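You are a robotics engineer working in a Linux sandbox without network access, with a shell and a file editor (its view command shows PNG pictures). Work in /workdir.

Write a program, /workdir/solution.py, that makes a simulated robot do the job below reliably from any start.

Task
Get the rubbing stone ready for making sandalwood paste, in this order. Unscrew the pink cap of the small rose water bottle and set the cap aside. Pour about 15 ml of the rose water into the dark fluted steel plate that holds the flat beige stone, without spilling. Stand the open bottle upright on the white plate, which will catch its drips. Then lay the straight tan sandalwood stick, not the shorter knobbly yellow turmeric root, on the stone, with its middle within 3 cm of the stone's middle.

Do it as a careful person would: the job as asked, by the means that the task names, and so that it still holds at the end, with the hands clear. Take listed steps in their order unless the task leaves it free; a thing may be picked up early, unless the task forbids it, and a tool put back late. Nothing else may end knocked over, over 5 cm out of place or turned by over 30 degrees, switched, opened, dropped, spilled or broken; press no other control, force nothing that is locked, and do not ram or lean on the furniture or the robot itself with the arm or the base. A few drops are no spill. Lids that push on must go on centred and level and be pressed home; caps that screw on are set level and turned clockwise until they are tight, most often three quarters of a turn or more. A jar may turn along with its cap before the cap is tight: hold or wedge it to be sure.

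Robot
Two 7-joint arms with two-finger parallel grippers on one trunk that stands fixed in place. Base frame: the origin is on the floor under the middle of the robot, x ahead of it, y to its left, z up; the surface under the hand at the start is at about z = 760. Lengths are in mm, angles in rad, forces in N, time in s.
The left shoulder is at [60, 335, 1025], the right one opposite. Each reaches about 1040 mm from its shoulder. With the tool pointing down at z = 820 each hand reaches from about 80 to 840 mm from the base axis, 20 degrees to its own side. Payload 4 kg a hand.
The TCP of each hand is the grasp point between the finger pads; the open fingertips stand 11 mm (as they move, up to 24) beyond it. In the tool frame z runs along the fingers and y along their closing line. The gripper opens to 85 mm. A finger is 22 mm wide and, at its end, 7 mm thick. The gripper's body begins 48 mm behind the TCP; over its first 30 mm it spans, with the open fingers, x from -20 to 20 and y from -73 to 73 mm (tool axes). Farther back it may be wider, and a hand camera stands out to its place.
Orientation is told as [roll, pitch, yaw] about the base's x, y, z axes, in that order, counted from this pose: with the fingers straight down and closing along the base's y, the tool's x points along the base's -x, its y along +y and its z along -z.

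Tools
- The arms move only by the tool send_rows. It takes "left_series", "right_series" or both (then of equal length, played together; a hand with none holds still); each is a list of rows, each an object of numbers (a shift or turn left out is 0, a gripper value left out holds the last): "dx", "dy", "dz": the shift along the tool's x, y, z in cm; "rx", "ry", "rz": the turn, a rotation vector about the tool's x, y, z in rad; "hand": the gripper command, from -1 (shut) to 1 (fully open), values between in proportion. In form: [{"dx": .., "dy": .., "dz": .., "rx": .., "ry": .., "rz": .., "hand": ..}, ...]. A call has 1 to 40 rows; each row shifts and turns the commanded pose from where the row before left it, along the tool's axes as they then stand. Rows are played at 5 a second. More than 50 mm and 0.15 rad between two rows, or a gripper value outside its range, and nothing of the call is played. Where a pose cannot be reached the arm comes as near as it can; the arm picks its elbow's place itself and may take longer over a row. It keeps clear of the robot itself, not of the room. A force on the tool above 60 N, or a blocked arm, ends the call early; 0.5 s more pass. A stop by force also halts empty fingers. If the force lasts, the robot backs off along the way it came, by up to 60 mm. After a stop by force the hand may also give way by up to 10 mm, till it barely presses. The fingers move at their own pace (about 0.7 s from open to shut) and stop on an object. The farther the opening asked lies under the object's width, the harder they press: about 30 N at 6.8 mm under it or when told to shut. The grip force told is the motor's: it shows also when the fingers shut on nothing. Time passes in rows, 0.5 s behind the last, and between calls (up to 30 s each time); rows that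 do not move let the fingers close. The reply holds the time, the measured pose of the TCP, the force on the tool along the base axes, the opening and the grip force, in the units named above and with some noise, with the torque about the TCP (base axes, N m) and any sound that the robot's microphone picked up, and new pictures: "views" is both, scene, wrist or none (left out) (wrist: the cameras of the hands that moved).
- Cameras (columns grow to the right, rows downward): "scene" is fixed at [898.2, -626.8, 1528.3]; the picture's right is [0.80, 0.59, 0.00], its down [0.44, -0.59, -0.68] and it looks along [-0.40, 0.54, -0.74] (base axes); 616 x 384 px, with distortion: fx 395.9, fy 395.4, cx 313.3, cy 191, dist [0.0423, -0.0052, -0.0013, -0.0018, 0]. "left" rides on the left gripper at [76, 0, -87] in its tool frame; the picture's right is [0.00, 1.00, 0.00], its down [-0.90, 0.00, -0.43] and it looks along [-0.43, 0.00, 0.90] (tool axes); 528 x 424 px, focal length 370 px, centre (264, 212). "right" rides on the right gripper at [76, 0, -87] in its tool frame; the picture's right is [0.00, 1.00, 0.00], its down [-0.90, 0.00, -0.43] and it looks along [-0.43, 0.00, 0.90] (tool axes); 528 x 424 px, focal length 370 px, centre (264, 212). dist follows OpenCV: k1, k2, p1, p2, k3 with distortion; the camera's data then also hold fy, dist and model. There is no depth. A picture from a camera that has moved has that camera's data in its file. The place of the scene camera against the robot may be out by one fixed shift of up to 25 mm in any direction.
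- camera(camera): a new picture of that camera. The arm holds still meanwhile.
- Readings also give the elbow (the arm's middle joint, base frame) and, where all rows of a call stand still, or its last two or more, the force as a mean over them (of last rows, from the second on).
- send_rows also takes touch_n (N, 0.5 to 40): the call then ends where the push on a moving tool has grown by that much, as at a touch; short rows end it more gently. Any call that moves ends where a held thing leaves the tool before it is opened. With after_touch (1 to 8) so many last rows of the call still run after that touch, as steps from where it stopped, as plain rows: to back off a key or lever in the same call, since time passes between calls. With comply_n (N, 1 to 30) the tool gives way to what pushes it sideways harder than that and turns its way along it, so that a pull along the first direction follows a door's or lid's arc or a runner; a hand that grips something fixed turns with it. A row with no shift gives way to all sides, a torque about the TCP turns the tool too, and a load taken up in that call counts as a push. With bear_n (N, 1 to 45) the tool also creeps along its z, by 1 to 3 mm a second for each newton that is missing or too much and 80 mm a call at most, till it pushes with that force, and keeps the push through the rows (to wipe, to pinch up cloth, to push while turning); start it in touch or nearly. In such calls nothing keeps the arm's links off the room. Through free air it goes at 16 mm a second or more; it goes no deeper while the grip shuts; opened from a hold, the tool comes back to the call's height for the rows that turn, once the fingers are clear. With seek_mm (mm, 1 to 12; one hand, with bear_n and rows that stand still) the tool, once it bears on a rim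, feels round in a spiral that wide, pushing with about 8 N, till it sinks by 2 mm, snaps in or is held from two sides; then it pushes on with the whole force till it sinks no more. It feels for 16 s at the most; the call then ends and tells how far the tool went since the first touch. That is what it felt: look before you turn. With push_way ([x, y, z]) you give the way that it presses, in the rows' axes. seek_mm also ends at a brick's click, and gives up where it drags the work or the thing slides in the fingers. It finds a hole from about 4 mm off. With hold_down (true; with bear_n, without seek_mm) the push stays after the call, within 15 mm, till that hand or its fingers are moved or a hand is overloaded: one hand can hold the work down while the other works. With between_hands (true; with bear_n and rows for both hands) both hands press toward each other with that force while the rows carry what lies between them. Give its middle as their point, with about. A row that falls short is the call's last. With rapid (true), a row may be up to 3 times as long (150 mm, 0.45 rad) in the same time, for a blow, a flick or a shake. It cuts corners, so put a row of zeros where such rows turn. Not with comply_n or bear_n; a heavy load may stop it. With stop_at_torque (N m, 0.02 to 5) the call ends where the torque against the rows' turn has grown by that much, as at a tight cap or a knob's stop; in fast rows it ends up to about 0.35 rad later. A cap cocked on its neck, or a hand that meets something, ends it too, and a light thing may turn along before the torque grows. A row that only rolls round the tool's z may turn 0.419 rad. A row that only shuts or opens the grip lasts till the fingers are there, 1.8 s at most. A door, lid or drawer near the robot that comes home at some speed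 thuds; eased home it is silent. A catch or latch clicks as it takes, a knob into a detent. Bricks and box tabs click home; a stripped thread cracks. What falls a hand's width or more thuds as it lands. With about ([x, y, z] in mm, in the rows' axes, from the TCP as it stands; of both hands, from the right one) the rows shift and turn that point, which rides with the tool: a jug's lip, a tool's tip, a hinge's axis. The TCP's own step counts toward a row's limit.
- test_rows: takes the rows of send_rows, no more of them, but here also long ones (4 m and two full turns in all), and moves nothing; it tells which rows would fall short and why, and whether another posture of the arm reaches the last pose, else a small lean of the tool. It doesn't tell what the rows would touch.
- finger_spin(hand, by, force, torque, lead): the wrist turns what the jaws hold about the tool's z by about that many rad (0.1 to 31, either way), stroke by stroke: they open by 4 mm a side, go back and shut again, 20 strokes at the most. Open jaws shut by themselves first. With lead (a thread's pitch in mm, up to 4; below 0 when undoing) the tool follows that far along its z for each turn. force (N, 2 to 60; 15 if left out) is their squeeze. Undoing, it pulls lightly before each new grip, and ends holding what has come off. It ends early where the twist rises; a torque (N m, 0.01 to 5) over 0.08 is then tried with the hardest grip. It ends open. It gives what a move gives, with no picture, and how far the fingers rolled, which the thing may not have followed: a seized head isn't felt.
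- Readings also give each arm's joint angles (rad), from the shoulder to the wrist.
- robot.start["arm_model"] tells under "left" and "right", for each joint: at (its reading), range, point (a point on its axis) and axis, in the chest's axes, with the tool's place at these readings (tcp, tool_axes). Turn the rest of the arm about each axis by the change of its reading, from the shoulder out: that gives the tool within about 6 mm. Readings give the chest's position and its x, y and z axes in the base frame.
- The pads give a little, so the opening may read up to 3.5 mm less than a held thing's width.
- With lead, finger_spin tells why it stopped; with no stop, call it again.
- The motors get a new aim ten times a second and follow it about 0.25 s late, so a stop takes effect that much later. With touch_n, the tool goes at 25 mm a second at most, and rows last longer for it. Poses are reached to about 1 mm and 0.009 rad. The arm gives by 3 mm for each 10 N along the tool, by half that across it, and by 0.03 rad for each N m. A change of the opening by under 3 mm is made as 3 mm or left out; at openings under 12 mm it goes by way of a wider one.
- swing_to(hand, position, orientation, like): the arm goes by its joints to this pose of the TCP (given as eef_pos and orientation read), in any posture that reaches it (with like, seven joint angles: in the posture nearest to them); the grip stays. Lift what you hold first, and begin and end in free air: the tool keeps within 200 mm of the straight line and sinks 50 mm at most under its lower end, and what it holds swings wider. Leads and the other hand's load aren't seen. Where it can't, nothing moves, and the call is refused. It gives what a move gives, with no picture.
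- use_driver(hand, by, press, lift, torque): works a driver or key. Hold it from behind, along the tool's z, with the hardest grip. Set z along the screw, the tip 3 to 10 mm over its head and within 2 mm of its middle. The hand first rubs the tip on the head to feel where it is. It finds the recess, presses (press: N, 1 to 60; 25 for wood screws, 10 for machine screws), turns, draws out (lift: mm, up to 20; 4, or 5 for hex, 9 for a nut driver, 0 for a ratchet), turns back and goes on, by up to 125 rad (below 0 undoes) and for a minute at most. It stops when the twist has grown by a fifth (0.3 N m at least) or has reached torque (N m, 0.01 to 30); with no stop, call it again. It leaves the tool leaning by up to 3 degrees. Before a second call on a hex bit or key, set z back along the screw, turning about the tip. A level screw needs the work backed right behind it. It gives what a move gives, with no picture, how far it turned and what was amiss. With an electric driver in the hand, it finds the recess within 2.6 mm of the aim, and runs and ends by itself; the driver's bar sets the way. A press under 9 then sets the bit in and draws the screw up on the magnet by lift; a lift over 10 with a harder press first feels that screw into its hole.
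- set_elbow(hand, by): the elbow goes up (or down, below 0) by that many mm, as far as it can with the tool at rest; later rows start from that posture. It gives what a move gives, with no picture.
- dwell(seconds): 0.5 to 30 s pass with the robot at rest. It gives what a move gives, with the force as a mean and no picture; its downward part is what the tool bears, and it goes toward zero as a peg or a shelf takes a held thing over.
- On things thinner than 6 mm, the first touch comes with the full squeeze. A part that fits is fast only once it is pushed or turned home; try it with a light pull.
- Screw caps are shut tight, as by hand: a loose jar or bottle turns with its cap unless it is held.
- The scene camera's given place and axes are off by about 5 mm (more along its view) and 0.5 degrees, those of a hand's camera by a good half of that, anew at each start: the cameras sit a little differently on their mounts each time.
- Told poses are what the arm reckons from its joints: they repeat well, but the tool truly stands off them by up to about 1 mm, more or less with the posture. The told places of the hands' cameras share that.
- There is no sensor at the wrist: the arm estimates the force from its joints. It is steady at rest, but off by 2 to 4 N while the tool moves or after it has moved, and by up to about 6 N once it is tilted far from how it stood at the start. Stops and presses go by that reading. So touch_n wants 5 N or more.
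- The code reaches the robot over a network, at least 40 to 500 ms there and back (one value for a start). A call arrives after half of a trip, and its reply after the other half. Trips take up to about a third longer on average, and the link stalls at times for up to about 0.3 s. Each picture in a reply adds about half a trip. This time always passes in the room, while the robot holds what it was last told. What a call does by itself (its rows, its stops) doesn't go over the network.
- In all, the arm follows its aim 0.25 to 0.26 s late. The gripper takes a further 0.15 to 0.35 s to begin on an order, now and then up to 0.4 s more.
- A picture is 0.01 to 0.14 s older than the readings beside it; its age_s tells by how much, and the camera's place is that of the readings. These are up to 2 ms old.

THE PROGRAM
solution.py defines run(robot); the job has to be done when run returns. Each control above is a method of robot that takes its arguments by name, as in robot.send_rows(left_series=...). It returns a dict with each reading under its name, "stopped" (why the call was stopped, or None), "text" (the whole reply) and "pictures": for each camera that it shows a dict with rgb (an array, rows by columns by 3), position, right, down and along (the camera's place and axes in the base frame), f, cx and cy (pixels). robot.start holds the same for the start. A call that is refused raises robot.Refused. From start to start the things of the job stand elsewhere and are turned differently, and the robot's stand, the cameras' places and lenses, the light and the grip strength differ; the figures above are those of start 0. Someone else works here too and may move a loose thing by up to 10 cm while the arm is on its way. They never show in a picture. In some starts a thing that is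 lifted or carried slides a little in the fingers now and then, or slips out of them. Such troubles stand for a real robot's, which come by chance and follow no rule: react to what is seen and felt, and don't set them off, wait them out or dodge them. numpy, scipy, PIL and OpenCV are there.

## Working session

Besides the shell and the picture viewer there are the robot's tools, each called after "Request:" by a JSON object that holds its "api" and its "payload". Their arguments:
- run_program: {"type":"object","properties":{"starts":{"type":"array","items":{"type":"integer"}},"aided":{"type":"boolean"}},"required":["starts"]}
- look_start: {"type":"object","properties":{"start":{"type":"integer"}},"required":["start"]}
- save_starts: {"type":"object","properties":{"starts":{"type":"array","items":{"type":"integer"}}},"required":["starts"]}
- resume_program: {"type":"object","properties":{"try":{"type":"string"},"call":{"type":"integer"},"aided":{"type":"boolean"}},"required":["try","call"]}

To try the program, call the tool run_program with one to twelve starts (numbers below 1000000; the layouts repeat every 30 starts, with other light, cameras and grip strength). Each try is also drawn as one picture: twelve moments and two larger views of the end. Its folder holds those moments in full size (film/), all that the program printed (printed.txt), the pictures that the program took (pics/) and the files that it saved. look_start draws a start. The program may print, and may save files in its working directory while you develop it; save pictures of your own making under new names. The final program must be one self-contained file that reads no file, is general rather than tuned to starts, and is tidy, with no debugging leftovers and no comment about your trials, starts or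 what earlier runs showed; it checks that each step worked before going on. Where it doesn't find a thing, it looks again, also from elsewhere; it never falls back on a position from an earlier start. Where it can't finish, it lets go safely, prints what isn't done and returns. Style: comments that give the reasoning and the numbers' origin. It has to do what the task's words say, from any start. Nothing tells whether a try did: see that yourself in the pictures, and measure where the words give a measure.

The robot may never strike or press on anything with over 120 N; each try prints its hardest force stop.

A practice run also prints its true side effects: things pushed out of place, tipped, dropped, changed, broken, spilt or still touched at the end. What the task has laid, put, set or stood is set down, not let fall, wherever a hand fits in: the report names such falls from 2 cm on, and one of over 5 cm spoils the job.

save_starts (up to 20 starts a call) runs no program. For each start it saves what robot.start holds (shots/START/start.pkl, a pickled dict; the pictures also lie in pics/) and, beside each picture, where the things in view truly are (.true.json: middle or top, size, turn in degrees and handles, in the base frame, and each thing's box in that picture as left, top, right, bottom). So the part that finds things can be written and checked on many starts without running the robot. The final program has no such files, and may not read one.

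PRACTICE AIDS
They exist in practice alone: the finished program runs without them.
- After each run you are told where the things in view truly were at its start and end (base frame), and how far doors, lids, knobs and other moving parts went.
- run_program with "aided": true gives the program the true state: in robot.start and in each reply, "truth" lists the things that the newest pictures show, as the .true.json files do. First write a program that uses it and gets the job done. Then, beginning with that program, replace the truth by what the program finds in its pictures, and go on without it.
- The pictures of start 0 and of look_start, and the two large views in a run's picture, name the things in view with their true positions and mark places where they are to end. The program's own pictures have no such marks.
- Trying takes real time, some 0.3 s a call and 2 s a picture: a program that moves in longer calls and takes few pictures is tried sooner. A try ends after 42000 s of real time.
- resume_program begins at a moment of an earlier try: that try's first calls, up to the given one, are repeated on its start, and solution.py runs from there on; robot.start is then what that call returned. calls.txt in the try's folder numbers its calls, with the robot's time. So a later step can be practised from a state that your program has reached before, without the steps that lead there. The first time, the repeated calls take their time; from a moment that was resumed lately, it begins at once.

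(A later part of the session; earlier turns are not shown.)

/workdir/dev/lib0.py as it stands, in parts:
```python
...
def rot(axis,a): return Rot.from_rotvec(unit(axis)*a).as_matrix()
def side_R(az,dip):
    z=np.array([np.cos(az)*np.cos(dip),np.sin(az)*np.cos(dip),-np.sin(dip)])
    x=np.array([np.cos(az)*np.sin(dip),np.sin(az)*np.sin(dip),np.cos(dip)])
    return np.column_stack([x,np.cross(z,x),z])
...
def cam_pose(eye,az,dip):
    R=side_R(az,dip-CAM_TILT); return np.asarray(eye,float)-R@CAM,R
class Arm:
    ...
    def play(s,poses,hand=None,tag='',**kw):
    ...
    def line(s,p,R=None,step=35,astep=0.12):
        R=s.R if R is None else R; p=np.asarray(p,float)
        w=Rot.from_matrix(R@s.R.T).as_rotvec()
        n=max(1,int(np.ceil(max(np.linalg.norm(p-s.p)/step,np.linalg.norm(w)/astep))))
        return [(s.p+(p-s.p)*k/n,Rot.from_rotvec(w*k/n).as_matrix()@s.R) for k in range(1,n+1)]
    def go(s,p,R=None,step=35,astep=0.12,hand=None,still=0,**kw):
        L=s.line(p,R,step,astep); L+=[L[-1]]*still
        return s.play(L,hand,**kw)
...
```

View /workdir/view/a.png

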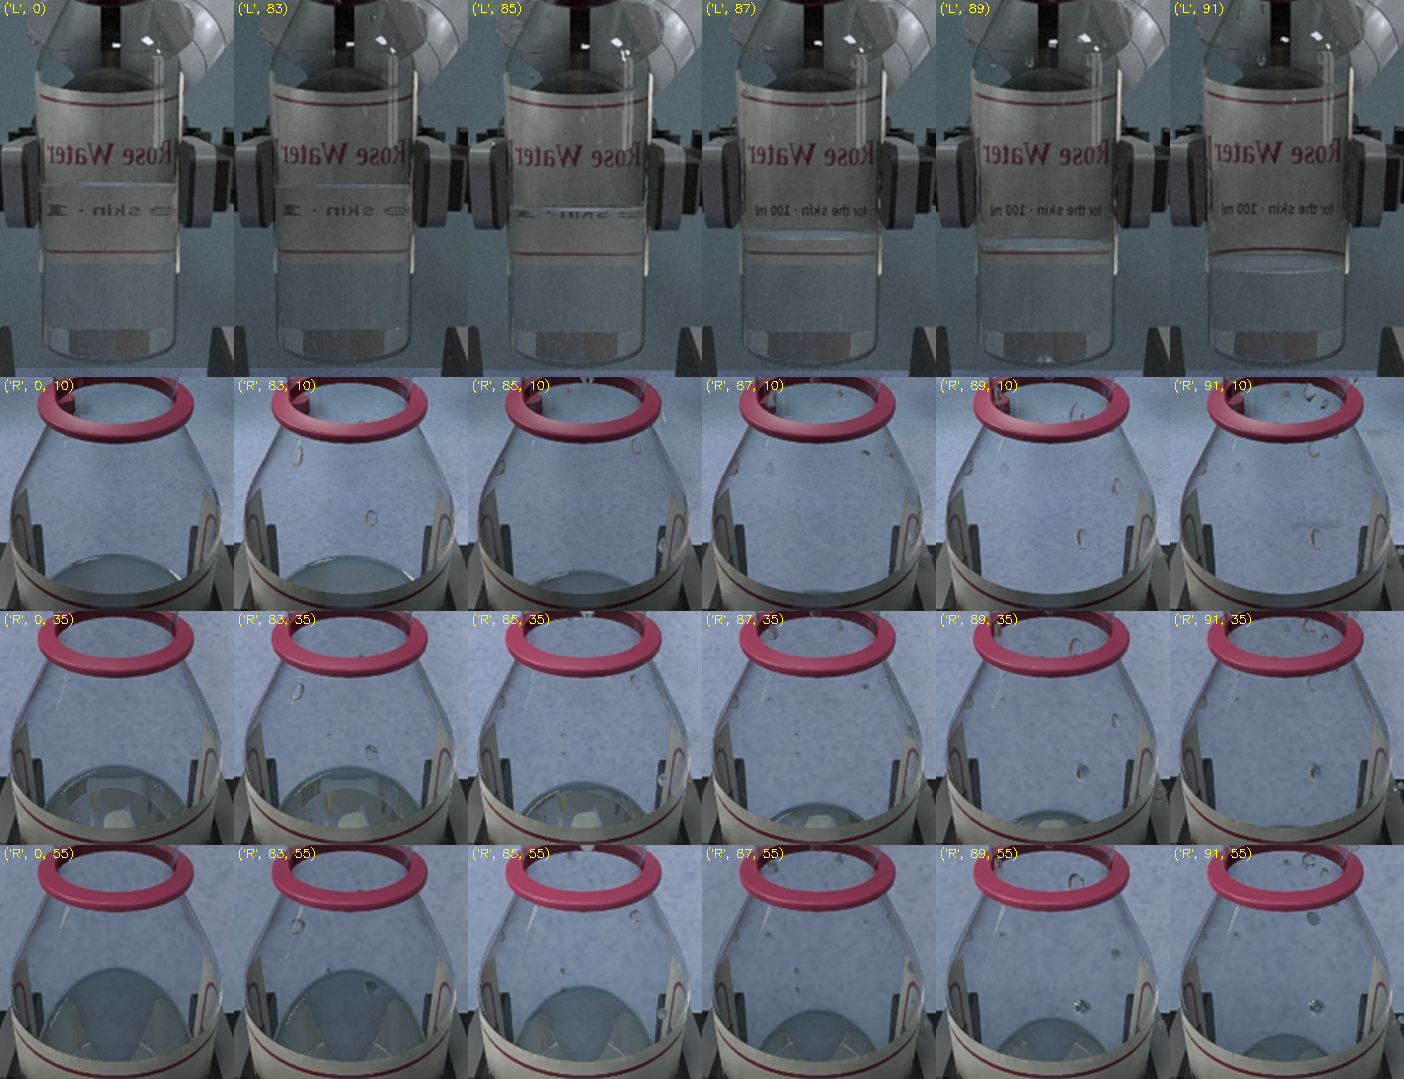

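```bash
cd /workdir && cat > dev/e5.py <<'EOF'
import pickle
def run(robot):
    L=Arm(robot,'left'); H=Arm(robot,'right'); log=[]
    def rec(tag,A,cam=None):
        r=robot.camera(camera=cam or A.name)
        log.append(dict(tag=tag,pic=r['pictures'][cam or A.name],p=H.mp,R=H.mR,q=H.q))
    dip=rad(10)
    L.go(*cam_pose([540,330,1035],rad(-90),rad(15)),hand=1)
    H.go([660,0,1040],side_R(rad(0),dip),step=25,astep=0.1,still=2); rec('side',L)
    H.go([600,0,900],side_R(rad(50),dip),step=25,astep=0.1)
    L.go(*cam_pose([740,400,950],rad(-88),rad(33)),hand=1)
    m=side_R(0,dip).T@(UP*71)
    def pose(mouth,azp,psi,t):
        R=rot([-np.sin(azp),np.cos(azp),0],t)@side_R(azp+psi,dip)
        return np.array(mouth)-R@m,R
    def P(t):
        s=min(1,t/70)
        return pose([790,190,838+110*max(0,1-t/78)],rad(-25),rad(75-17*s),rad(t))
    cur=0
    def roll(a,step,still=0,**kw):
        nonlocal cur
        n=max(1,int(np.ceil(abs(a-cur)/step)))
        Q=[P(cur+(a-cur)*k/n) for k in range(1,n+1)]; cur=a
        return H.play(Q+[Q[-1]]*still,tag='tilt %.1f'%a,**kw)
    H.go(*P(0),step=25)
    roll(70,5); roll(80,1,2); rec(80,L)
    for t in (82,83,84,85,86,87):
        roll(t,0.25); rec(t,L); rec(t,H); rec(t,L)
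    robot.dwell(seconds=2); rec('wait',L)
    roll(70,3); rec(70,L); roll(0,5); rec(0,L)
    H.go([540,40,1040],side_R(rad(90),dip),step=25,still=6)
    L.go(*cam_pose([720,270,960],rad(-55),rad(62)),still=2); rec('plate',L)
    L.go(*cam_pose([600,300,1100],rad(-80),rad(30)))
    L.go(*cam_pose([540,190,1035],rad(-90),rad(8)),still=2); rec('lev',L)
    pickle.dump(log,open('log.pkl','wb'))
EOF
cat dev/lib0.py dev/e5.py > solution.py
```

```text
(no output)
```

Request:
{"api": "resume_program", "payload": {"try": "005_start0", "call": 29}}

```text
start 0: the program ran to its end; ended at 187 s after 45 calls; force stops 0; side effects: rose water is still touched; picture: runs/009_start0/film.png
truly, at the start (base frame, mm): rose water bottle middle [626.0, 113.0, 821.0], turned -29.0 degrees; fluted steel plate middle [775.0, 199.0, 771.0], turned -90.0 degrees; side plate middle [523.0, -346.0, 770.0], turned 84.0 degrees; sandalwood stick middle [845.0, 17.0, 768.0], turned 0.0 degrees; rubbing stone top [768.0, 191.0, 775.0], turned -90.0 degrees; lid middle [626.0, 113.0, 878.0], turned -29.0 degrees; face-pack spatula middle [745.0, -136.0, 764.0], turned 7.0 degrees; small steel bowl middle [745.0, -55.0, 775.0], turned -90.0 degrees; teaspoon middle [755.0, -185.0, 767.0], turned -4.0 degrees; lid middle [800.0, -270.0, 800.0], turned -90.0 degrees; little glass jar middle [800.0, -270.0, 781.0], turned -90.0 degrees; right table drawer middle [577.0, -115.0, 645.0], slid to 0.0 (shut 0.0, open 300.0); sponge middle [760.0, -430.0, 776.0]
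truly, at the end (base frame, mm): rose water bottle middle [540.0, 39.0, 1051.0], turned 0.0 degrees; fluted steel plate middle [775.0, 199.0, 771.0], turned -90.0 degrees; side plate middle [523.0, -346.0, 770.0], turned 84.0 degrees; sandalwood stick middle [845.0, 17.0, 768.0], turned 0.0 degrees; rubbing stone top [768.0, 191.0, 775.0], turned -90.0 degrees; small steel bowl middle [745.0, -55.0, 775.0], turned -90.0 degrees; rubbing stone middle [775.0, 192.0, 769.0], turned -90.0 degrees; lid middle [479.0, 380.0, 768.0], turned -29.0 degrees; face-pack spatula middle [745.0, -136.0, 764.0], turned 7.0 degrees; teaspoon middle [755.0, -185.0, 767.0], turned -4.0 degrees; almond middle [695.0, 414.0, 764.0], turned -50.0 degrees
truly, parts that move: right table drawer slides from 0 (shut) to 300 (open) mm: 0 at the start, 0 to 0 on the way, 0 at the end; dial turns from 0 (shut) to 355 (open) degrees: 0 at the start, 0 to 0 on the way, 0 at the end
 left t 133.5 err [-9.562 -5.86   4.649] [-0.015  0.002  0.001] F [-2.3  1.4  0.2] w 85.1 0.0 q [-0.422  1.719 -0.073  0.04   1.841 -1.922 -1.326] None
tilt 70.0 right t 140.2 err [-1.133  0.304  0.601] [0.001 0.009 0.003] F [ 0.6 -0.4 -0.2] w 41.6 30.0 q [ 0.157  1.41  -1.038  1.012  0.867  0.248 -0.981] None
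tilt 80.0 right t 143.3 err [-1.53  -0.45  -0.171] [0.003 0.005 0.003] F [ 0.4 -0.9  0.2] w 41.6 30.0 q [ 0.126  1.499 -1.216  0.925  0.782  0.398 -0.876] None
tilt 82.0 right t 146.2 err [-1.478  0.486  0.081] [-0.003  0.004  0.002] F [ 0.6 -2.   0.1] w 41.6 29.5 q [ 0.127  1.506 -1.241  0.904  0.763  0.433 -0.866] None
tilt 83.0 right t 149.2 err [-0.932 -0.082  0.353] [-0.002  0.005  0.003] F [ 1.  -1.3  0.8] w 41.6 30.5 q [ 0.127  1.513 -1.258  0.89   0.75   0.452 -0.857] None
tilt 84.0 right t 152.1 err [-1.205  0.858  1.222] [0.    0.007 0.001] F [ 1.1 -1.1  0.5] w 41.6 29.7 q [ 0.127  1.518 -1.272  0.878  0.74   0.468 -0.852] None
tilt 85.0 right t 155.1 err [-0.797  0.208  0.688] [0.001 0.008 0.002] F [ 0.4 -2.1 -0.1] w 41.6 29.6 q [ 0.126  1.525 -1.286  0.866  0.728  0.485 -0.841] None
tilt 86.0 right t 158.0 err [-0.309 -0.233  1.553] [ 0.004  0.008 -0.001] F [ 0.7 -0.8 -0.2] w 41.6 30.0 q [ 0.124  1.529 -1.299  0.857  0.717  0.497 -0.838] None
tilt 87.0 right t 161.8 err [ 0.36  -1.365  2.316] [ 0.002  0.006 -0.001] F [-0.1 -1.4  0. ] w 41.6 30.0 q [ 0.122  1.534 -1.311  0.846  0.705  0.513 -0.831] None
tilt 70.0 right t 168.4 err [-1.233 -0.796  1.801] [ 0.001  0.002 -0.003] F [-0.1 -0.1  0.1] w 41.6 29.7 q [ 0.155  1.403 -1.03   1.023  0.89   0.236 -1.009] None
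tilt 0.0 right t 172.6 err [-0.6 -0.7  2.1] [ 0.001 -0.001 -0.002] F [-1.2  0.1  1.7] w 41.6 29.7 q [ 0.529  1.225  0.08   1.19   0.557 -0.77  -0.433] None
 left t 181.7 err [-9.047 -5.596  6.157] [-0.011 -0.001  0.001] F [0.3 2.8 0.7] w 85.1 0.1 q [-0.166  0.923  0.103  1.532  1.696 -0.934 -0.874] None
 left t 184.5 err [-10.017  -3.404   6.337] [-0.009 -0.005  0.001] F [-0.6  2.3  0. ] w 85.1 0.0 q [-0.424  0.897 -0.086  1.56   1.81  -1.59  -0.679] None
 left t 186.7 err [-9.6   -4.899  7.581] [-0.016 -0.003  0.002] F [-0.5  3.7  0.9] w 85.1 0.0 q [-0.288  1.176 -0.298  1.703  1.712 -1.663 -0.318] None
```

```bash
cd /workdir && python3 -c "
import pickle,cv2,numpy as np
log=pickle.load(open('runs/009_start0/log.pkl','rb'))
def lab(e,sl=np.s_[:,:],s=1):
    im=cv2.resize(e['pic']['rgb'][sl][:,:,::-1],None,fx=s,fy=s,interpolation=cv2.INTER_CUBIC if s>=1 else cv2.INTER_AREA).copy(); cv2.putText(im,str(e['tag']),(3,12),0,0.4,(0,255,255),1); return im
e=log[0]; P=e['pic']; s=2.2
im=lab(e,s=s)
def pr(X):
    d=X-P['position']; z=d@P['along']; return (int((P['cx']+P['f']*(d@P['right'])/z)*s),int((P['cy']+P['f']*(d@P['down'])/z)*s))
for x in range(-80,101,20):
    cv2.line(im,pr(e['p']+e['R']@[x,0,40]),pr(e['p']+e['R']@[x,0,-260]),(0,255,0),1); cv2.putText(im,str(x),pr(e['p']+e['R']@[x,0,60]),0,0.4,(0,255,255),1)
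for z in range(-260,41,20):
    cv2.line(im,pr(e['p']+e['R']@[-80,0,z]),pr(e['p']+e['R']@[100,0,z]),(0,255,0),1); cv2.putText(im,str(z),pr(e['p']+e['R']@[-90,0,z]),0,0.4,(0,255,255),1)
cv2.imwrite('view/a.png',im[:600,100:1100])
Ls=[e for e in log[1:] if abs(e['pic']['position'][1]-400)<30]
print([e['tag'] for e in Ls])
ims=[lab(e,np.s_[60:300,110:400],1.25) for e in [Ls[i] for i in (5,7,8,9,10,11,12,13)]]
cv2.imwrite('view/b.png',np.vstack([np.hstack(ims[:4]),np.hstack(ims[4:])]))
"
```

```text
[80, 82, 82, 83, 83, 84, 84, 85, 85, 86, 86, 87, 87, 'wait', 70, 0]
```

View /workdir/view/a.png

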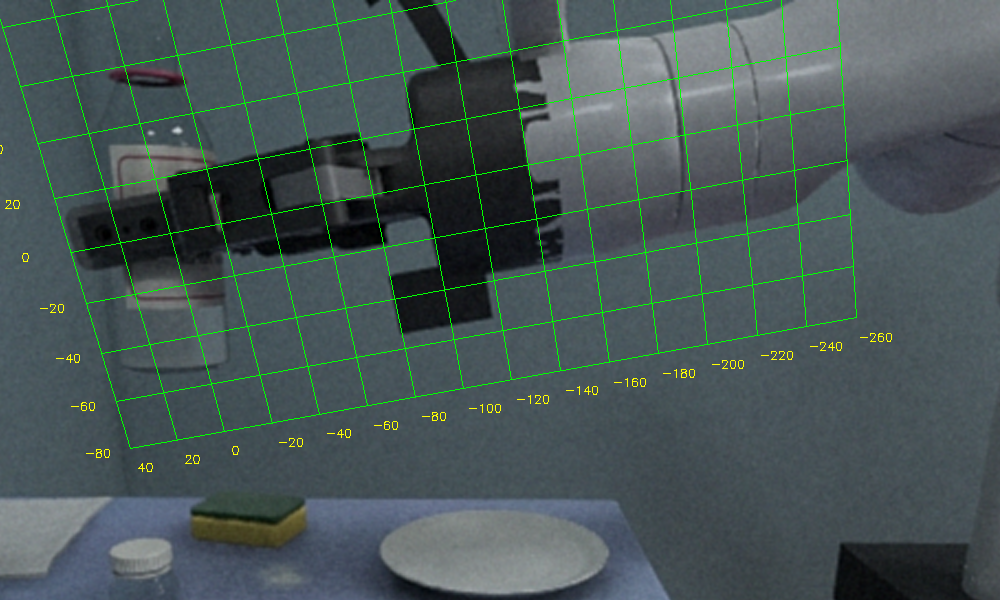

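View /workdir/view/b.png

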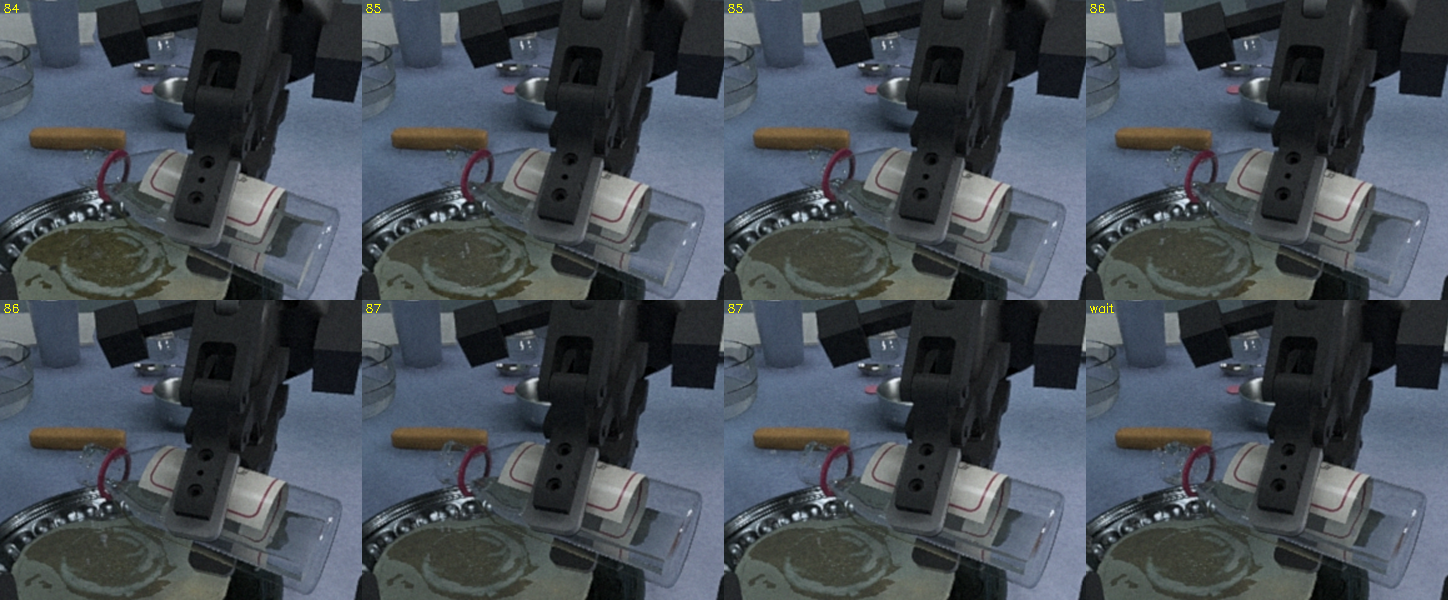

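```bash
cd /workdir && cat > dev/lib1.py <<'EOF'
import numpy as np, cv2, pickle
from scipy.spatial.transform import Rotation as Rot
np.set_printoptions(precision=2,suppress=True,linewidth=160)
R0=np.diag([-1.,1,-1]); UP=np.array([0,0,1.]); rad=np.radians
def unit(v): v=np.asarray(v,float); return v/np.linalg.norm(v)
def rot(axis,a): return Rot.from_rotvec(unit(axis)*a).as_matrix()
def heading(a): return np.array([np.cos(a),np.sin(a),0])
def aim(az,dip):
    z=heading(az)*np.cos(dip)-UP*np.sin(dip); x=heading(az)*np.sin(dip)+UP*np.cos(dip)
    return np.column_stack([x,np.cross(z,x),z])
def to_R(o): return Rot.from_euler('xyz',o).as_matrix()@R0
def to_o(R): return [float(a) for a in Rot.from_matrix(R@R0.T).as_euler('xyz')]
CAM=np.array([76.,0,-87]); CAM_TILT=np.arcsin(0.43)
def cam_pose(eye,az,dip):
    R=aim(az,dip-CAM_TILT); return np.asarray(eye,float)-R@CAM,R
LOG=[]
class Arm:
    def __init__(s,robot,name):
        s.robot=robot; s.name=name; s.read(robot.start)
    def read(s,r,sync=True):
        n=s.name; s.r=r
        s.mp=np.array(r[n+'_eef_pos']); s.mR=to_R(r[n+'_orientation']); s.q=np.array(r[n+'_joint angles'])
        s.width=r[n+'_grip_width']; s.F=np.array(r[n+'_ft_force']); s.gf=r[n+'_grip_force']
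        if sync: s.p=s.mp.copy(); s.R=s.mR.copy()
    def rows(s,poses,hand=None):
        out=[]; p,R=s.p,s.R
        for pp,RR in poses:
            d=R.T@(pp-p)/10; w=Rot.from_matrix(R.T@RR).as_rotvec()
            row=dict(dx=d[0],dy=d[1],dz=d[2],rx=w[0],ry=w[1],rz=w[2])
            if hand is not None: row['hand']=hand
            out.append({k:float(v) for k,v in row.items()}); p,R=pp,RR
        return out
    def play(s,poses,hand=None,tag='',sync=True,**kw):
        for i in range(0,len(poses),40):
            ch=poses[i:i+40]
            r=s.robot.send_rows(**{s.name+'_series':s.rows(ch,hand)},**kw)
            s.p,s.R=ch[-1]; goal=s.p; gR=s.R; s.read(r,sync or bool(r['stopped']))
            extra=[l for l in r['text'].split('\n') if not l.startswith(('left_','right_','chest','time')) and 'joints allow' not in l]
            if tag or r['stopped'] or np.linalg.norm(s.mp-goal)>3 or extra: print(tag,s.name,'t',r['time'],'p',s.mp,'err',s.mp-goal,np.round(np.degrees(Rot.from_matrix(s.mR@gR.T).magnitude()),1),'F',s.F,'w',s.width,s.gf,'q',s.q,r['stopped'],extra)
            if r['stopped']: break
        return r
    def line(s,p,R=None,step=35,astep=0.12,ease=False):
        R=s.R if R is None else R; p=np.asarray(p,float)
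        w=Rot.from_matrix(R@s.R.T).as_rotvec()
        n=max(np.linalg.norm(p-s.p)/step,np.linalg.norm(w)/astep)
        n=max(1,int(np.ceil(n*(1.57 if ease else 1))))
        S=np.arange(1,n+1)/n
        if ease: S=(1-np.cos(np.pi*S))/2
        return [(s.p+(p-s.p)*k,Rot.from_rotvec(w*k).as_matrix()@s.R) for k in S]
    def go(s,p,R=None,step=35,astep=0.12,hand=None,still=0,ease=False,**kw):
        L=s.line(p,R,step,astep,ease); L+=[L[-1]]*still
        return s.play(L,hand,**kw)
    def grip(s,mm,**kw): return s.play([(s.p,s.R)],mm/42.5-1,**kw)
    def swing(s,p,R,like=None):
        k={} if like is None else dict(like=[float(a) for a in like])
        r=s.robot.swing_to(hand=s.name,position=[float(a) for a in p],orientation=to_o(R),**k)
        s.read(r); print('swing',s.name,'t',r['time'],'err',s.mp-p,'q',s.q,r['stopped'])
        return r
    def shot(s,tag=None,**kw):
        r=s.robot.camera(camera=s.name); pic=r['pictures'][s.name]
        LOG.append(dict(tag=tag,hand=s.name,pic=pic,p=s.mp,R=s.mR,w=s.width,truth=r.get('truth'),**kw)); s.truth=r.get('truth')
        return pic
def truth(T,name,size=None):
    return [t for t in T if t['name']==name and 'centre' in t and (size is None or t['size'][0]==size)][0]
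EOF
cat > dev/e6.py <<'EOF'
def job(robot):
    L=Arm(robot,'left'); H=Arm(robot,'right')
    for A,sy in ((L,1),(H,-1)):
        A.go([450,230*sy,1120],R0); A.go(A.p,aim(rad(100),rad(90)),astep=0.14)
        A.go(*cam_pose([500,210*sy,1270],0,rad(90)),still=1); A.shot('near')
        A.go(*cam_pose([660,190*sy,1230],0,rad(75)),still=1,tag='far'); A.shot('far')
        A.go([420,330*sy,1100],aim(0,rad(70)),tag='park')
    T=lambda name,size=None:np.array(truth(H.shot('scene?') and H.truth,name,size)['centre'])
    tr=lambda A,name,size=None:np.array(truth(A.truth,name,size)['centre'])
    b=tr(H,'rose water bottle'); dip=rad(14)
    az=rad(np.clip(np.degrees(np.arctan2(b[1]+335,b[0]-60))+25+max(0,560-np.hypot(b[1]+335,b[0]-60))*0.25,30,110))
    R=aim(az,dip); a=heading(az)
    H.swing([450,-200,1050],aim(rad(75),rad(25)),[0,0.7,0,1.9,1.3,-1.2,-0.4])
    for k in range(3):
        H.go(np.r_[b[:2],990]-a*150,aim(az,rad(25)),still=1,tag='pre0'); H.shot('bottle0')
        b=tr(H,'rose water bottle')
        H.go(np.r_[b[:2],880]-a*100,R,still=1,tag='pre1'); H.shot('bottle1')
        b2=tr(H,'rose water bottle')
        if np.linalg.norm(b2-b)<2: break
        print('BOTTLE MOVED',b,b2); b=b2; H.go(H.p+UP*120)
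    g=np.r_[b[:2],824]-R[:,2]*3
    H.go(g-a*45+UP*12,R,step=20); H.go(g,R,step=12,still=1); H.shot('bottle2')
    print('moved',tr(H,'rose water bottle')-b)
    H.grip(0,tag='grip',sync=False); H.shot('held')
    b=tr(H,'rose water bottle'); hold=H.R.T@(np.r_[b[:2],883]-H.p); axis=H.R.T@UP
    yaw=az-rad(45)
    L.go([b[0],b[1],1040],aim(yaw,rad(90)))
    for y in (yaw+rad(90),yaw-rad(90)):
        L.go([b[0],b[1],985],aim(y,rad(90)),hand=0.3,still=1,astep=0.14,tag='capview'); L.shot('capview')
    L.go([b[0],b[1],950],aim(yaw,rad(90)),hand=0,astep=0.14); L.go([b[0],b[1],895],step=12,tag='capdown'); 
    L.grip(0,tag='capgrip'); H.shot('capgrip')
    r=robot.finger_spin(hand='left',by=-20,force=40,torque=1.5,lead=-3); L.read(r); print(r['text'].split('\n')[-3:],L.p,L.F,L.width)
    L.go(L.p+UP*45,step=12,tag='lift'); H.shot('open'); L.shot('capheld')
    spot=np.array([450,400,0.])
    L.go(spot+UP*900,aim(0,rad(90)),step=25); L.go(spot+UP*800,step=25); L.go(spot+UP*782,step=4,touch_n=5,tag='capset')
    L.grip(50); L.go(spot+UP*900); L.shot('capaside'); L.go([400,420,1050],hand=1)
    # level views
    def tilted(mouth,azp,psi,t):
        R=rot(heading(azp+np.pi/2),t)@aim(azp+psi,dip); return np.asarray(mouth)-R@hold,R
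    f=tr(L,'fluted steel plate'); w=tr(L,'side plate')
    H.go(H.p+UP*50,step=10,ease=True,tag='lift'); H.shot('lifted')
    station=np.array([f[0]-215,f[1]-20,925]); azs=rad(70)
    def level(tag):
        for t in (0,25,40,55):
            H.go(*tilted(station,azs,0,rad(t)),step=25,astep=0.07,ease=True,still=6,tag='lev' if t==55 else ''); H.shot(('level',tag,t))
    level(0)
    azp=np.arctan2(f[1]+335,f[0]-60)+rad(15-90)
    def P(t): return tilted(np.r_[f[:2],838+90*max(0,1-t/80)]+heading(azp)*10+[0,-5,0],azp,rad(70),rad(t))
    H.go(*P(50),step=20,astep=0.07,ease=True,tag='over'); H.shot('over')
    H.play([P(t) for t in np.linspace(50,70,8)],tag='70')
    for t in (72,76,80,84):
        H.play([P(x) for x in np.linspace(t-4 if t>72 else 70,t,12)]+[P(t)]*5,tag=str(t)); H.shot(('pour',t))
    H.play([P(t) for t in np.linspace(84,50,14)])
    level(1)
    H.go(*tilted(station,azs,0,0),step=25,astep=0.07,ease=True)
    azw=rad(np.clip(np.degrees(np.arctan2(w[1]+335,w[0]-60))+30+max(0,560-np.hypot(w[1]+335,w[0]-60))*0.2,30,110))
    H.go(*tilted(np.r_[w[:2],990]-heading(azw)*110,azw,0,rad(15)),step=25,astep=0.07,ease=True,still=1,tag='white0'); H.shot('white0')
    w2=tr(H,'side plate'); print('white moved',w2-w); w=w2
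    H.go(*tilted(np.r_[w[:2],915],azw,0,0),step=20,astep=0.07,ease=True,still=1,tag='white1'); H.shot('white1')
    print('white moved',tr(H,'side plate')-w)
    H.go(*tilted(np.r_[w[:2],880],azw,0,0),step=3,touch_n=5,tag='set'); H.shot('set')
    H.grip(85); H.shot('released')
    H.go(H.p-heading(azw)*60+UP*20,step=15); H.go(H.p-heading(azw)*30+UP*60,still=1); H.shot('stands'); H.go(H.p+UP*130)
    H.go([400,-380,1080],aim(rad(75),rad(25)))
    s=tr(H,'sandalwood stick')
    L.go(*cam_pose([min(s[0]-40,760),s[1]+30,1060],0,rad(70)),still=1,tag='stick0'); L.shot('stick0')
    print('stick moved',tr(L,'sandalwood stick')-s)
    L.go(*cam_pose([f[0]-60,f[1],1060],0,rad(75)),still=1,tag='stone'); L.shot('stone')
def run(robot):
    try: job(robot)
    finally: pickle.dump(LOG,open('log.pkl','wb'))
EOF
cat dev/lib1.py dev/e6.py > solution.py
```

```text
(no output)
```

Request:
{"api": "run_program", "payload": {"starts": [2], "aided": true}}

```text
start 2: the program ran to its end; ended at 196 s after 93 calls; force stops 0; side effects: none; picture: runs/010_start2/film.png
truly, at the start (base frame, mm): rose water bottle middle [497.0, -91.0, 821.0], turned -155.0 degrees; fluted steel plate middle [725.0, 199.0, 771.0], turned -90.0 degrees; side plate middle [435.0, -342.0, 770.0], turned -99.0 degrees; sandalwood stick middle [656.0, 23.0, 768.0], turned 0.0 degrees; rubbing stone top [718.0, 191.0, 775.0], turned -90.0 degrees; lid middle [497.0, -91.0, 878.0], turned -155.0 degrees; rubbing stone middle [725.0, 192.0, 769.0], turned -90.0 degrees
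truly, at the end (base frame, mm): rose water bottle middle [435.0, -342.0, 828.0], turned -158.0 degrees; fluted steel plate middle [725.0, 199.0, 771.0], turned -90.0 degrees; side plate middle [435.0, -342.0, 770.0], turned -99.0 degrees; sandalwood stick middle [656.0, 23.0, 768.0], turned 0.0 degrees; rubbing stone top [718.0, 191.0, 775.0], turned -90.0 degrees; rubbing stone middle [725.0, 192.0, 769.0], turned -90.0 degrees; almond middle [645.0, 414.0, 764.0], turned -50.0 degrees; small steel bowl middle [695.0, -55.0, 775.0], turned -90.0 degrees; wide steel bowl middle [695.0, 475.0, 776.0], turned -90.0 degrees; lid middle [449.0, 400.0, 768.0], turned 0.0 degrees; turmeric root middle [815.0, 501.0, 767.0], turned -25.0 degrees; face-pack spatula middle [695.0, -136.0, 764.0], turned 7.0 degrees; glass bowl middle [927.0, -64.0, 788.0], turned -90.0 degrees; dial middle [1065.0, 130.0, 808.0], turned to 0.0 degrees (shut 0.0, open 355.0); teaspoon middle [705.0, -185.0, 767.0], turned -4.0 degrees; sponge middle [710.0, -430.0, 776.0]
truly, parts that move: dial turns from 0 (shut) to 355 (open) degrees: 0 at the start, 0 to 0 on the way, 0 at the end
25 -0.36 -0.69] 0.3 F [-0.2 -1.2 -1.5] w 40.3 26.3 q [ 0.23  0.93 -1.01  1.42  0.84  0.88 -0.12] None []
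over right t 120.5 p [693.9 211.9 835.9] err [-0.24  0.22  0.35] 0.1 F [-1.5 -1.7 -3.3] w 40.3 27.0 q [ 0.41  1.14 -0.35  1.4   0.38 -0.46 -0.82] None []
70 right t 122.9 p [686.6 217.7 830.4] err [ 0.24  0.32 -0.34] 0.4 F [ 0.3 -3.4 -1.5] w 40.3 27.1 q [ 0.2   1.28 -0.71  1.33  0.63 -0.31 -1.02] None []
72 right t 126.9 p [685.8 217.4 830.8] err [-0.06 -0.34  0.38] 0.3 F [-1.  -3.1 -3.7] w 40.3 26.6 q [ 0.18  1.29 -0.73  1.33  0.63 -0.29 -1.04] None []
76 right t 131.1 p [684.4 218.4 830. ] err [-0.64  0.05  0.16] 0.1 F [ 0.4 -2.2 -3.4] w 40.3 26.3 q [ 0.14  1.34 -0.83  1.31  0.7  -0.24 -1.07] None []
80 right t 135.3 p [684.6 218.9 829.8] err [0.16 0.11 0.48] 0.2 F [-0.6 -2.3 -3.3] w 40.3 26.3 q [ 0.1   1.4  -0.92  1.29  0.74 -0.19 -1.09] None []
84 right t 139.6 p [684.2 218.5 832.7] err [ 0.14 -0.56 -0.64] 0.2 F [-0.4 -2.6 -1.9] w 40.3 26.4 q [ 0.07  1.44 -1.01  1.28  0.78 -0.14 -1.1 ] None []
lev right t 160.6 p [492.5 132.4 896. ] err [-0.45  0.34  0.81] 0.2 F [ 1.1 -0.9 -1.7] w 40.3 26.8 q [ 0.98  0.71  0.43  1.45  2.48 -0.81 -2.2 ] None []
white0 right t 174.9 p [ 381.3 -459.7  936.8] err [-1.24 -0.76  1.84] 0.3 F [-0.2 -1.4 -3.6] w 40.3 27.1 q [-1.59  0.87 -0.83  1.88  2.76 -1.13 -0.92] None []
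white0 right t 175.9 p [ 382.5 -459.   935. ] err [ 0.14  0.87 -0.06] 0.3 F [ 0.  -2.5 -3.4] w 40.3 26.6 q [-1.59  0.87 -0.83  1.88  2.76 -1.12 -0.92] None []
white moved [0. 0. 0.]
white1 right t 179.3 p [ 433.3 -345.9  857. ] err [-0.01 -0.03  0.01] 0.3 F [-1.1 -3.2 -2.4] w 40.3 26.6 q [-1.44  1.3  -0.85  2.02  2.63 -0.76 -0.69] None []
white moved [0. 0. 0.]
set right t 182.4 p [ 433.3 -346.3  830.9] err [-0.01 -0.43  8.91] 0.3 F [-1.1 -2.6 -2.1] w 40.3 26.7 q [-1.43  1.35 -0.82  2.    2.66 -0.74 -0.66] stopped in row 11 (right hand): the force on the tool changed by as much as was asked; the commanded pose now lies on the row's line, as far along as the tool got ["stopped in row 11 (right hand): the force on the tool changed by as much as was asked; the commanded pose now lies on the row's line, as far along as the tool got"]
stick0 left t 194.1 p [624.6  52.9 945.3] err [-0.12 -0.1   0.49] 0.2 F [-1.  -1.7 -1.1] w 85.3 0.1 q [ 0.92  0.56  0.35  1.81  1.1   0.32 -1.66] None []
stick moved [0. 0. 0.]
stone left t 196.1 p [663.8 200.3 944. ] err [ 0.15  1.3  -0.49] 0.5 F [-0.7  0.6 -0.9] w 85.3 0.0 q [ 0.36  0.48  0.08  1.86  0.96  0.2  -1.2 ] None []
```

```bash
cd /workdir && cat >> dev/lib1.py <<'EOF'
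import builtins
_dbg=open('dbg.txt','w')
def print(*a): builtins.print(*a,file=_dbg,flush=True)
EOF
cat dev/lib1.py dev/e6.py > solution.py; head -24 runs/010_start2/printed.txt | cut -c1-210
```

```text
 left t 3.7 p [ 449.4  230.1 1119.2] err [-0.6 -0.3 -0.6] 15.1 F [ 2.1 -1.4 -0.3] w 85.3 0.2 q [-0.45  0.94 -2.02  1.36  0.96  2.05  3.06] None ['left hand out of reach, approached as far as the arm can: row 9 
 left t 4.6 p [ 449.1  229.7 1119.3] err [-19.7   19.7  -39.47] 117.0 F [ 2.1 -1.5 -0.2] w 85.3 0.0 q [-0.45  0.94 -2.02  1.36  0.96  2.05  3.06] None ['left hand out of reach, approached as far as the arm can:
far left t 5.6 p [ 449.5  228.8 1118.2] err [-209.15   38.8     3.71] 118.9 F [1.7 0.2 0.5] w 85.3 0.1 q [-0.45  0.94 -2.02  1.37  0.97  2.05  3.07] None ['left hand out of reach, approached as far as the arm c
park left t 6.6 p [ 448.4  228.8 1117.3] err [  28.4 -101.2   17.3] 115.6 F [ 1.9 -1.2  1.7] w 85.3 0.1 q [-0.45  0.94 -2.02  1.38  0.97  2.05  3.06] None ['left hand out of reach, approached as far as the arm 
far right t 16.6 p [ 658.6 -191.4 1114.1] err [-0.05 -1.4  -0.39] 0.3 F [ 0.3  0.9 -0.3] w 85.3 0.2 q [-0.19  0.38 -0.75  1.52  0.78  0.81 -0.84] None []
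park right t 18.9 p [ 419.2 -328.9 1099.8] err [-0.8  1.1 -0.2] 0.4 F [ 0.1 -0.6  0.8] w 85.3 0.0 q [-0.86 -0.17 -0.69  1.86 -0.19  1.07  0.21] None []
swing right t 29.2 err [-0.1  0.3  0. ] q [-0.3   0.35  0.15  2.09  1.96 -1.39 -0.7 ] None
pre0 right t 30.4 p [ 443.3 -231.8  989.6] err [-0.07 -0.72 -0.4 ] 0.1 F [-0.6 -2.1 -1.4] w 85.3 0.0 q [-0.39  0.46  0.18  2.23  1.89 -1.33 -0.45] None []
pre1 right t 32.4 p [ 461.1 -184.   880.4] err [-0.15  0.39  0.4 ] 0.2 F [-0.1 -3.6 -0.5] w 85.3 0.0 q [-0.38  0.95  0.06  2.25  1.61 -1.37  0.06] None []
moved [0. 0. 0.]
grip right t 38.4 p [496.1 -94.9 824.8] err [-0.3  0.1 -0.2] 0.2 F [-0.9 -3.6 -3.2] w 40.3 26.8 q [-0.19  1.11 -0.07  2.17  1.32 -1.3   0.16] None []
 left t 39.5 p [ 448.6  224.3 1115.6] err [-49.4 315.3  75.6] 89.1 F [-1.5 -0.3 -0.8] w 85.3 0.0 q [-0.44  0.95 -2.03  1.38  0.98  2.05  3.06] None ['left hand out of reach, approached as far as the arm can: ro
capview left t 42.3 p [498.4 -91.9 984.7] err [ 0.4 -0.9 -0.3] 0.5 F [-0.2 -0.8  0.3] w 55.1 0.1 q [ 0.38  1.13 -1.53  0.87  1.21  1.82  3.  ] None []
capview left t 48.0 p [499.  -91.1 985.5] err [ 1.  -0.1  0.5] 0.0 F [-0.7  0.4 -1.5] w 55.1 0.1 q [ 0.41  0.99 -1.14  0.86  0.87  1.67 -0.02] None []
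capdown left t 52.8 p [497.8 -90.4 894.2] err [-0.2  0.6 -0.8] 0.1 F [-0.7 -1.6  1. ] w 42.3 0.1 q [ 0.42  0.98 -0.86  1.05  0.69  1.37 -1.58] None []
capgrip left t 54.2 p [497.9 -90.5 894.2] err [ 0.1 -0.1  0. ] 0.0 F [-0.4 -1.8  0.9] w 26.4 26.9 q [ 0.42  0.98 -0.86  1.05  0.69  1.37 -1.58] None []
['fingers rolled: -5.061', 'strokes: 3', 'stopped: it has come off its thread and is still held'] [495.5 -90.4 903. ] [-0.9 -1.7 -1.7] 26.4
lift left t 80.6 p [495.9 -90.1 947.6] err [ 0.4  0.3 -0.4] 0.0 F [ 1.7 -0.8 -1.3] w 26.4 26.8 q [ 0.87  0.79  0.24  0.99 -0.17  1.38 -3.  ] None []
capset left t 89.8 p [449.4 400.5 784. ] err [-0.6  0.5  2. ] 0.1 F [ 0.2 -0.3  2.2] w 26.4 27.0 q [-0.3   0.63 -0.17  2.01  0.2   0.52 -0.01] stopped in row 5 (left hand): the force on the tool changed by as m
lift right t 97.4 p [495.8 -94.6 874.7] err [-0.6  0.4 -0.3] 0.2 F [-1.  -2.6 -4.4] w 40.3 27.0 q [-0.2   0.97 -0.09  2.22  1.34 -1.27  0.07] None []
lev right t 113.2 p [493.2 131.7 894.5] err [ 0.25 -0.36 -0.69] 0.3 F [-0.2 -1.2 -1.5] w 40.3 26.3 q [ 0.23  0.93 -1.01  1.42  0.84  0.88 -0.12] None []
over right t 120.5 p [693.9 211.9 835.9] err [-0.24  0.22  0.35] 0.1 F [-1.5 -1.7 -3.3] w 40.3 27.0 q [ 0.41  1.14 -0.35  1.4   0.38 -0.46 -0.82] None []
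70 right t 122.9 p [686.6 217.7 830.4] err [ 0.24  0.32 -0.34] 0.4 F [ 0.3 -3.4 -1.5] w 40.3 27.1 q [ 0.2   1.28 -0.71  1.33  0.63 -0.31 -1.02] None []
72 right t 126.9 p [685.8 217.4 830.8] err [-0.06 -0.34  0.38] 0.3 F [-1.  -3.1 -3.7] w 40.3 26.6 q [ 0.18  1.29 -0.73  1.33  0.63 -0.29 -1.04] None []
```

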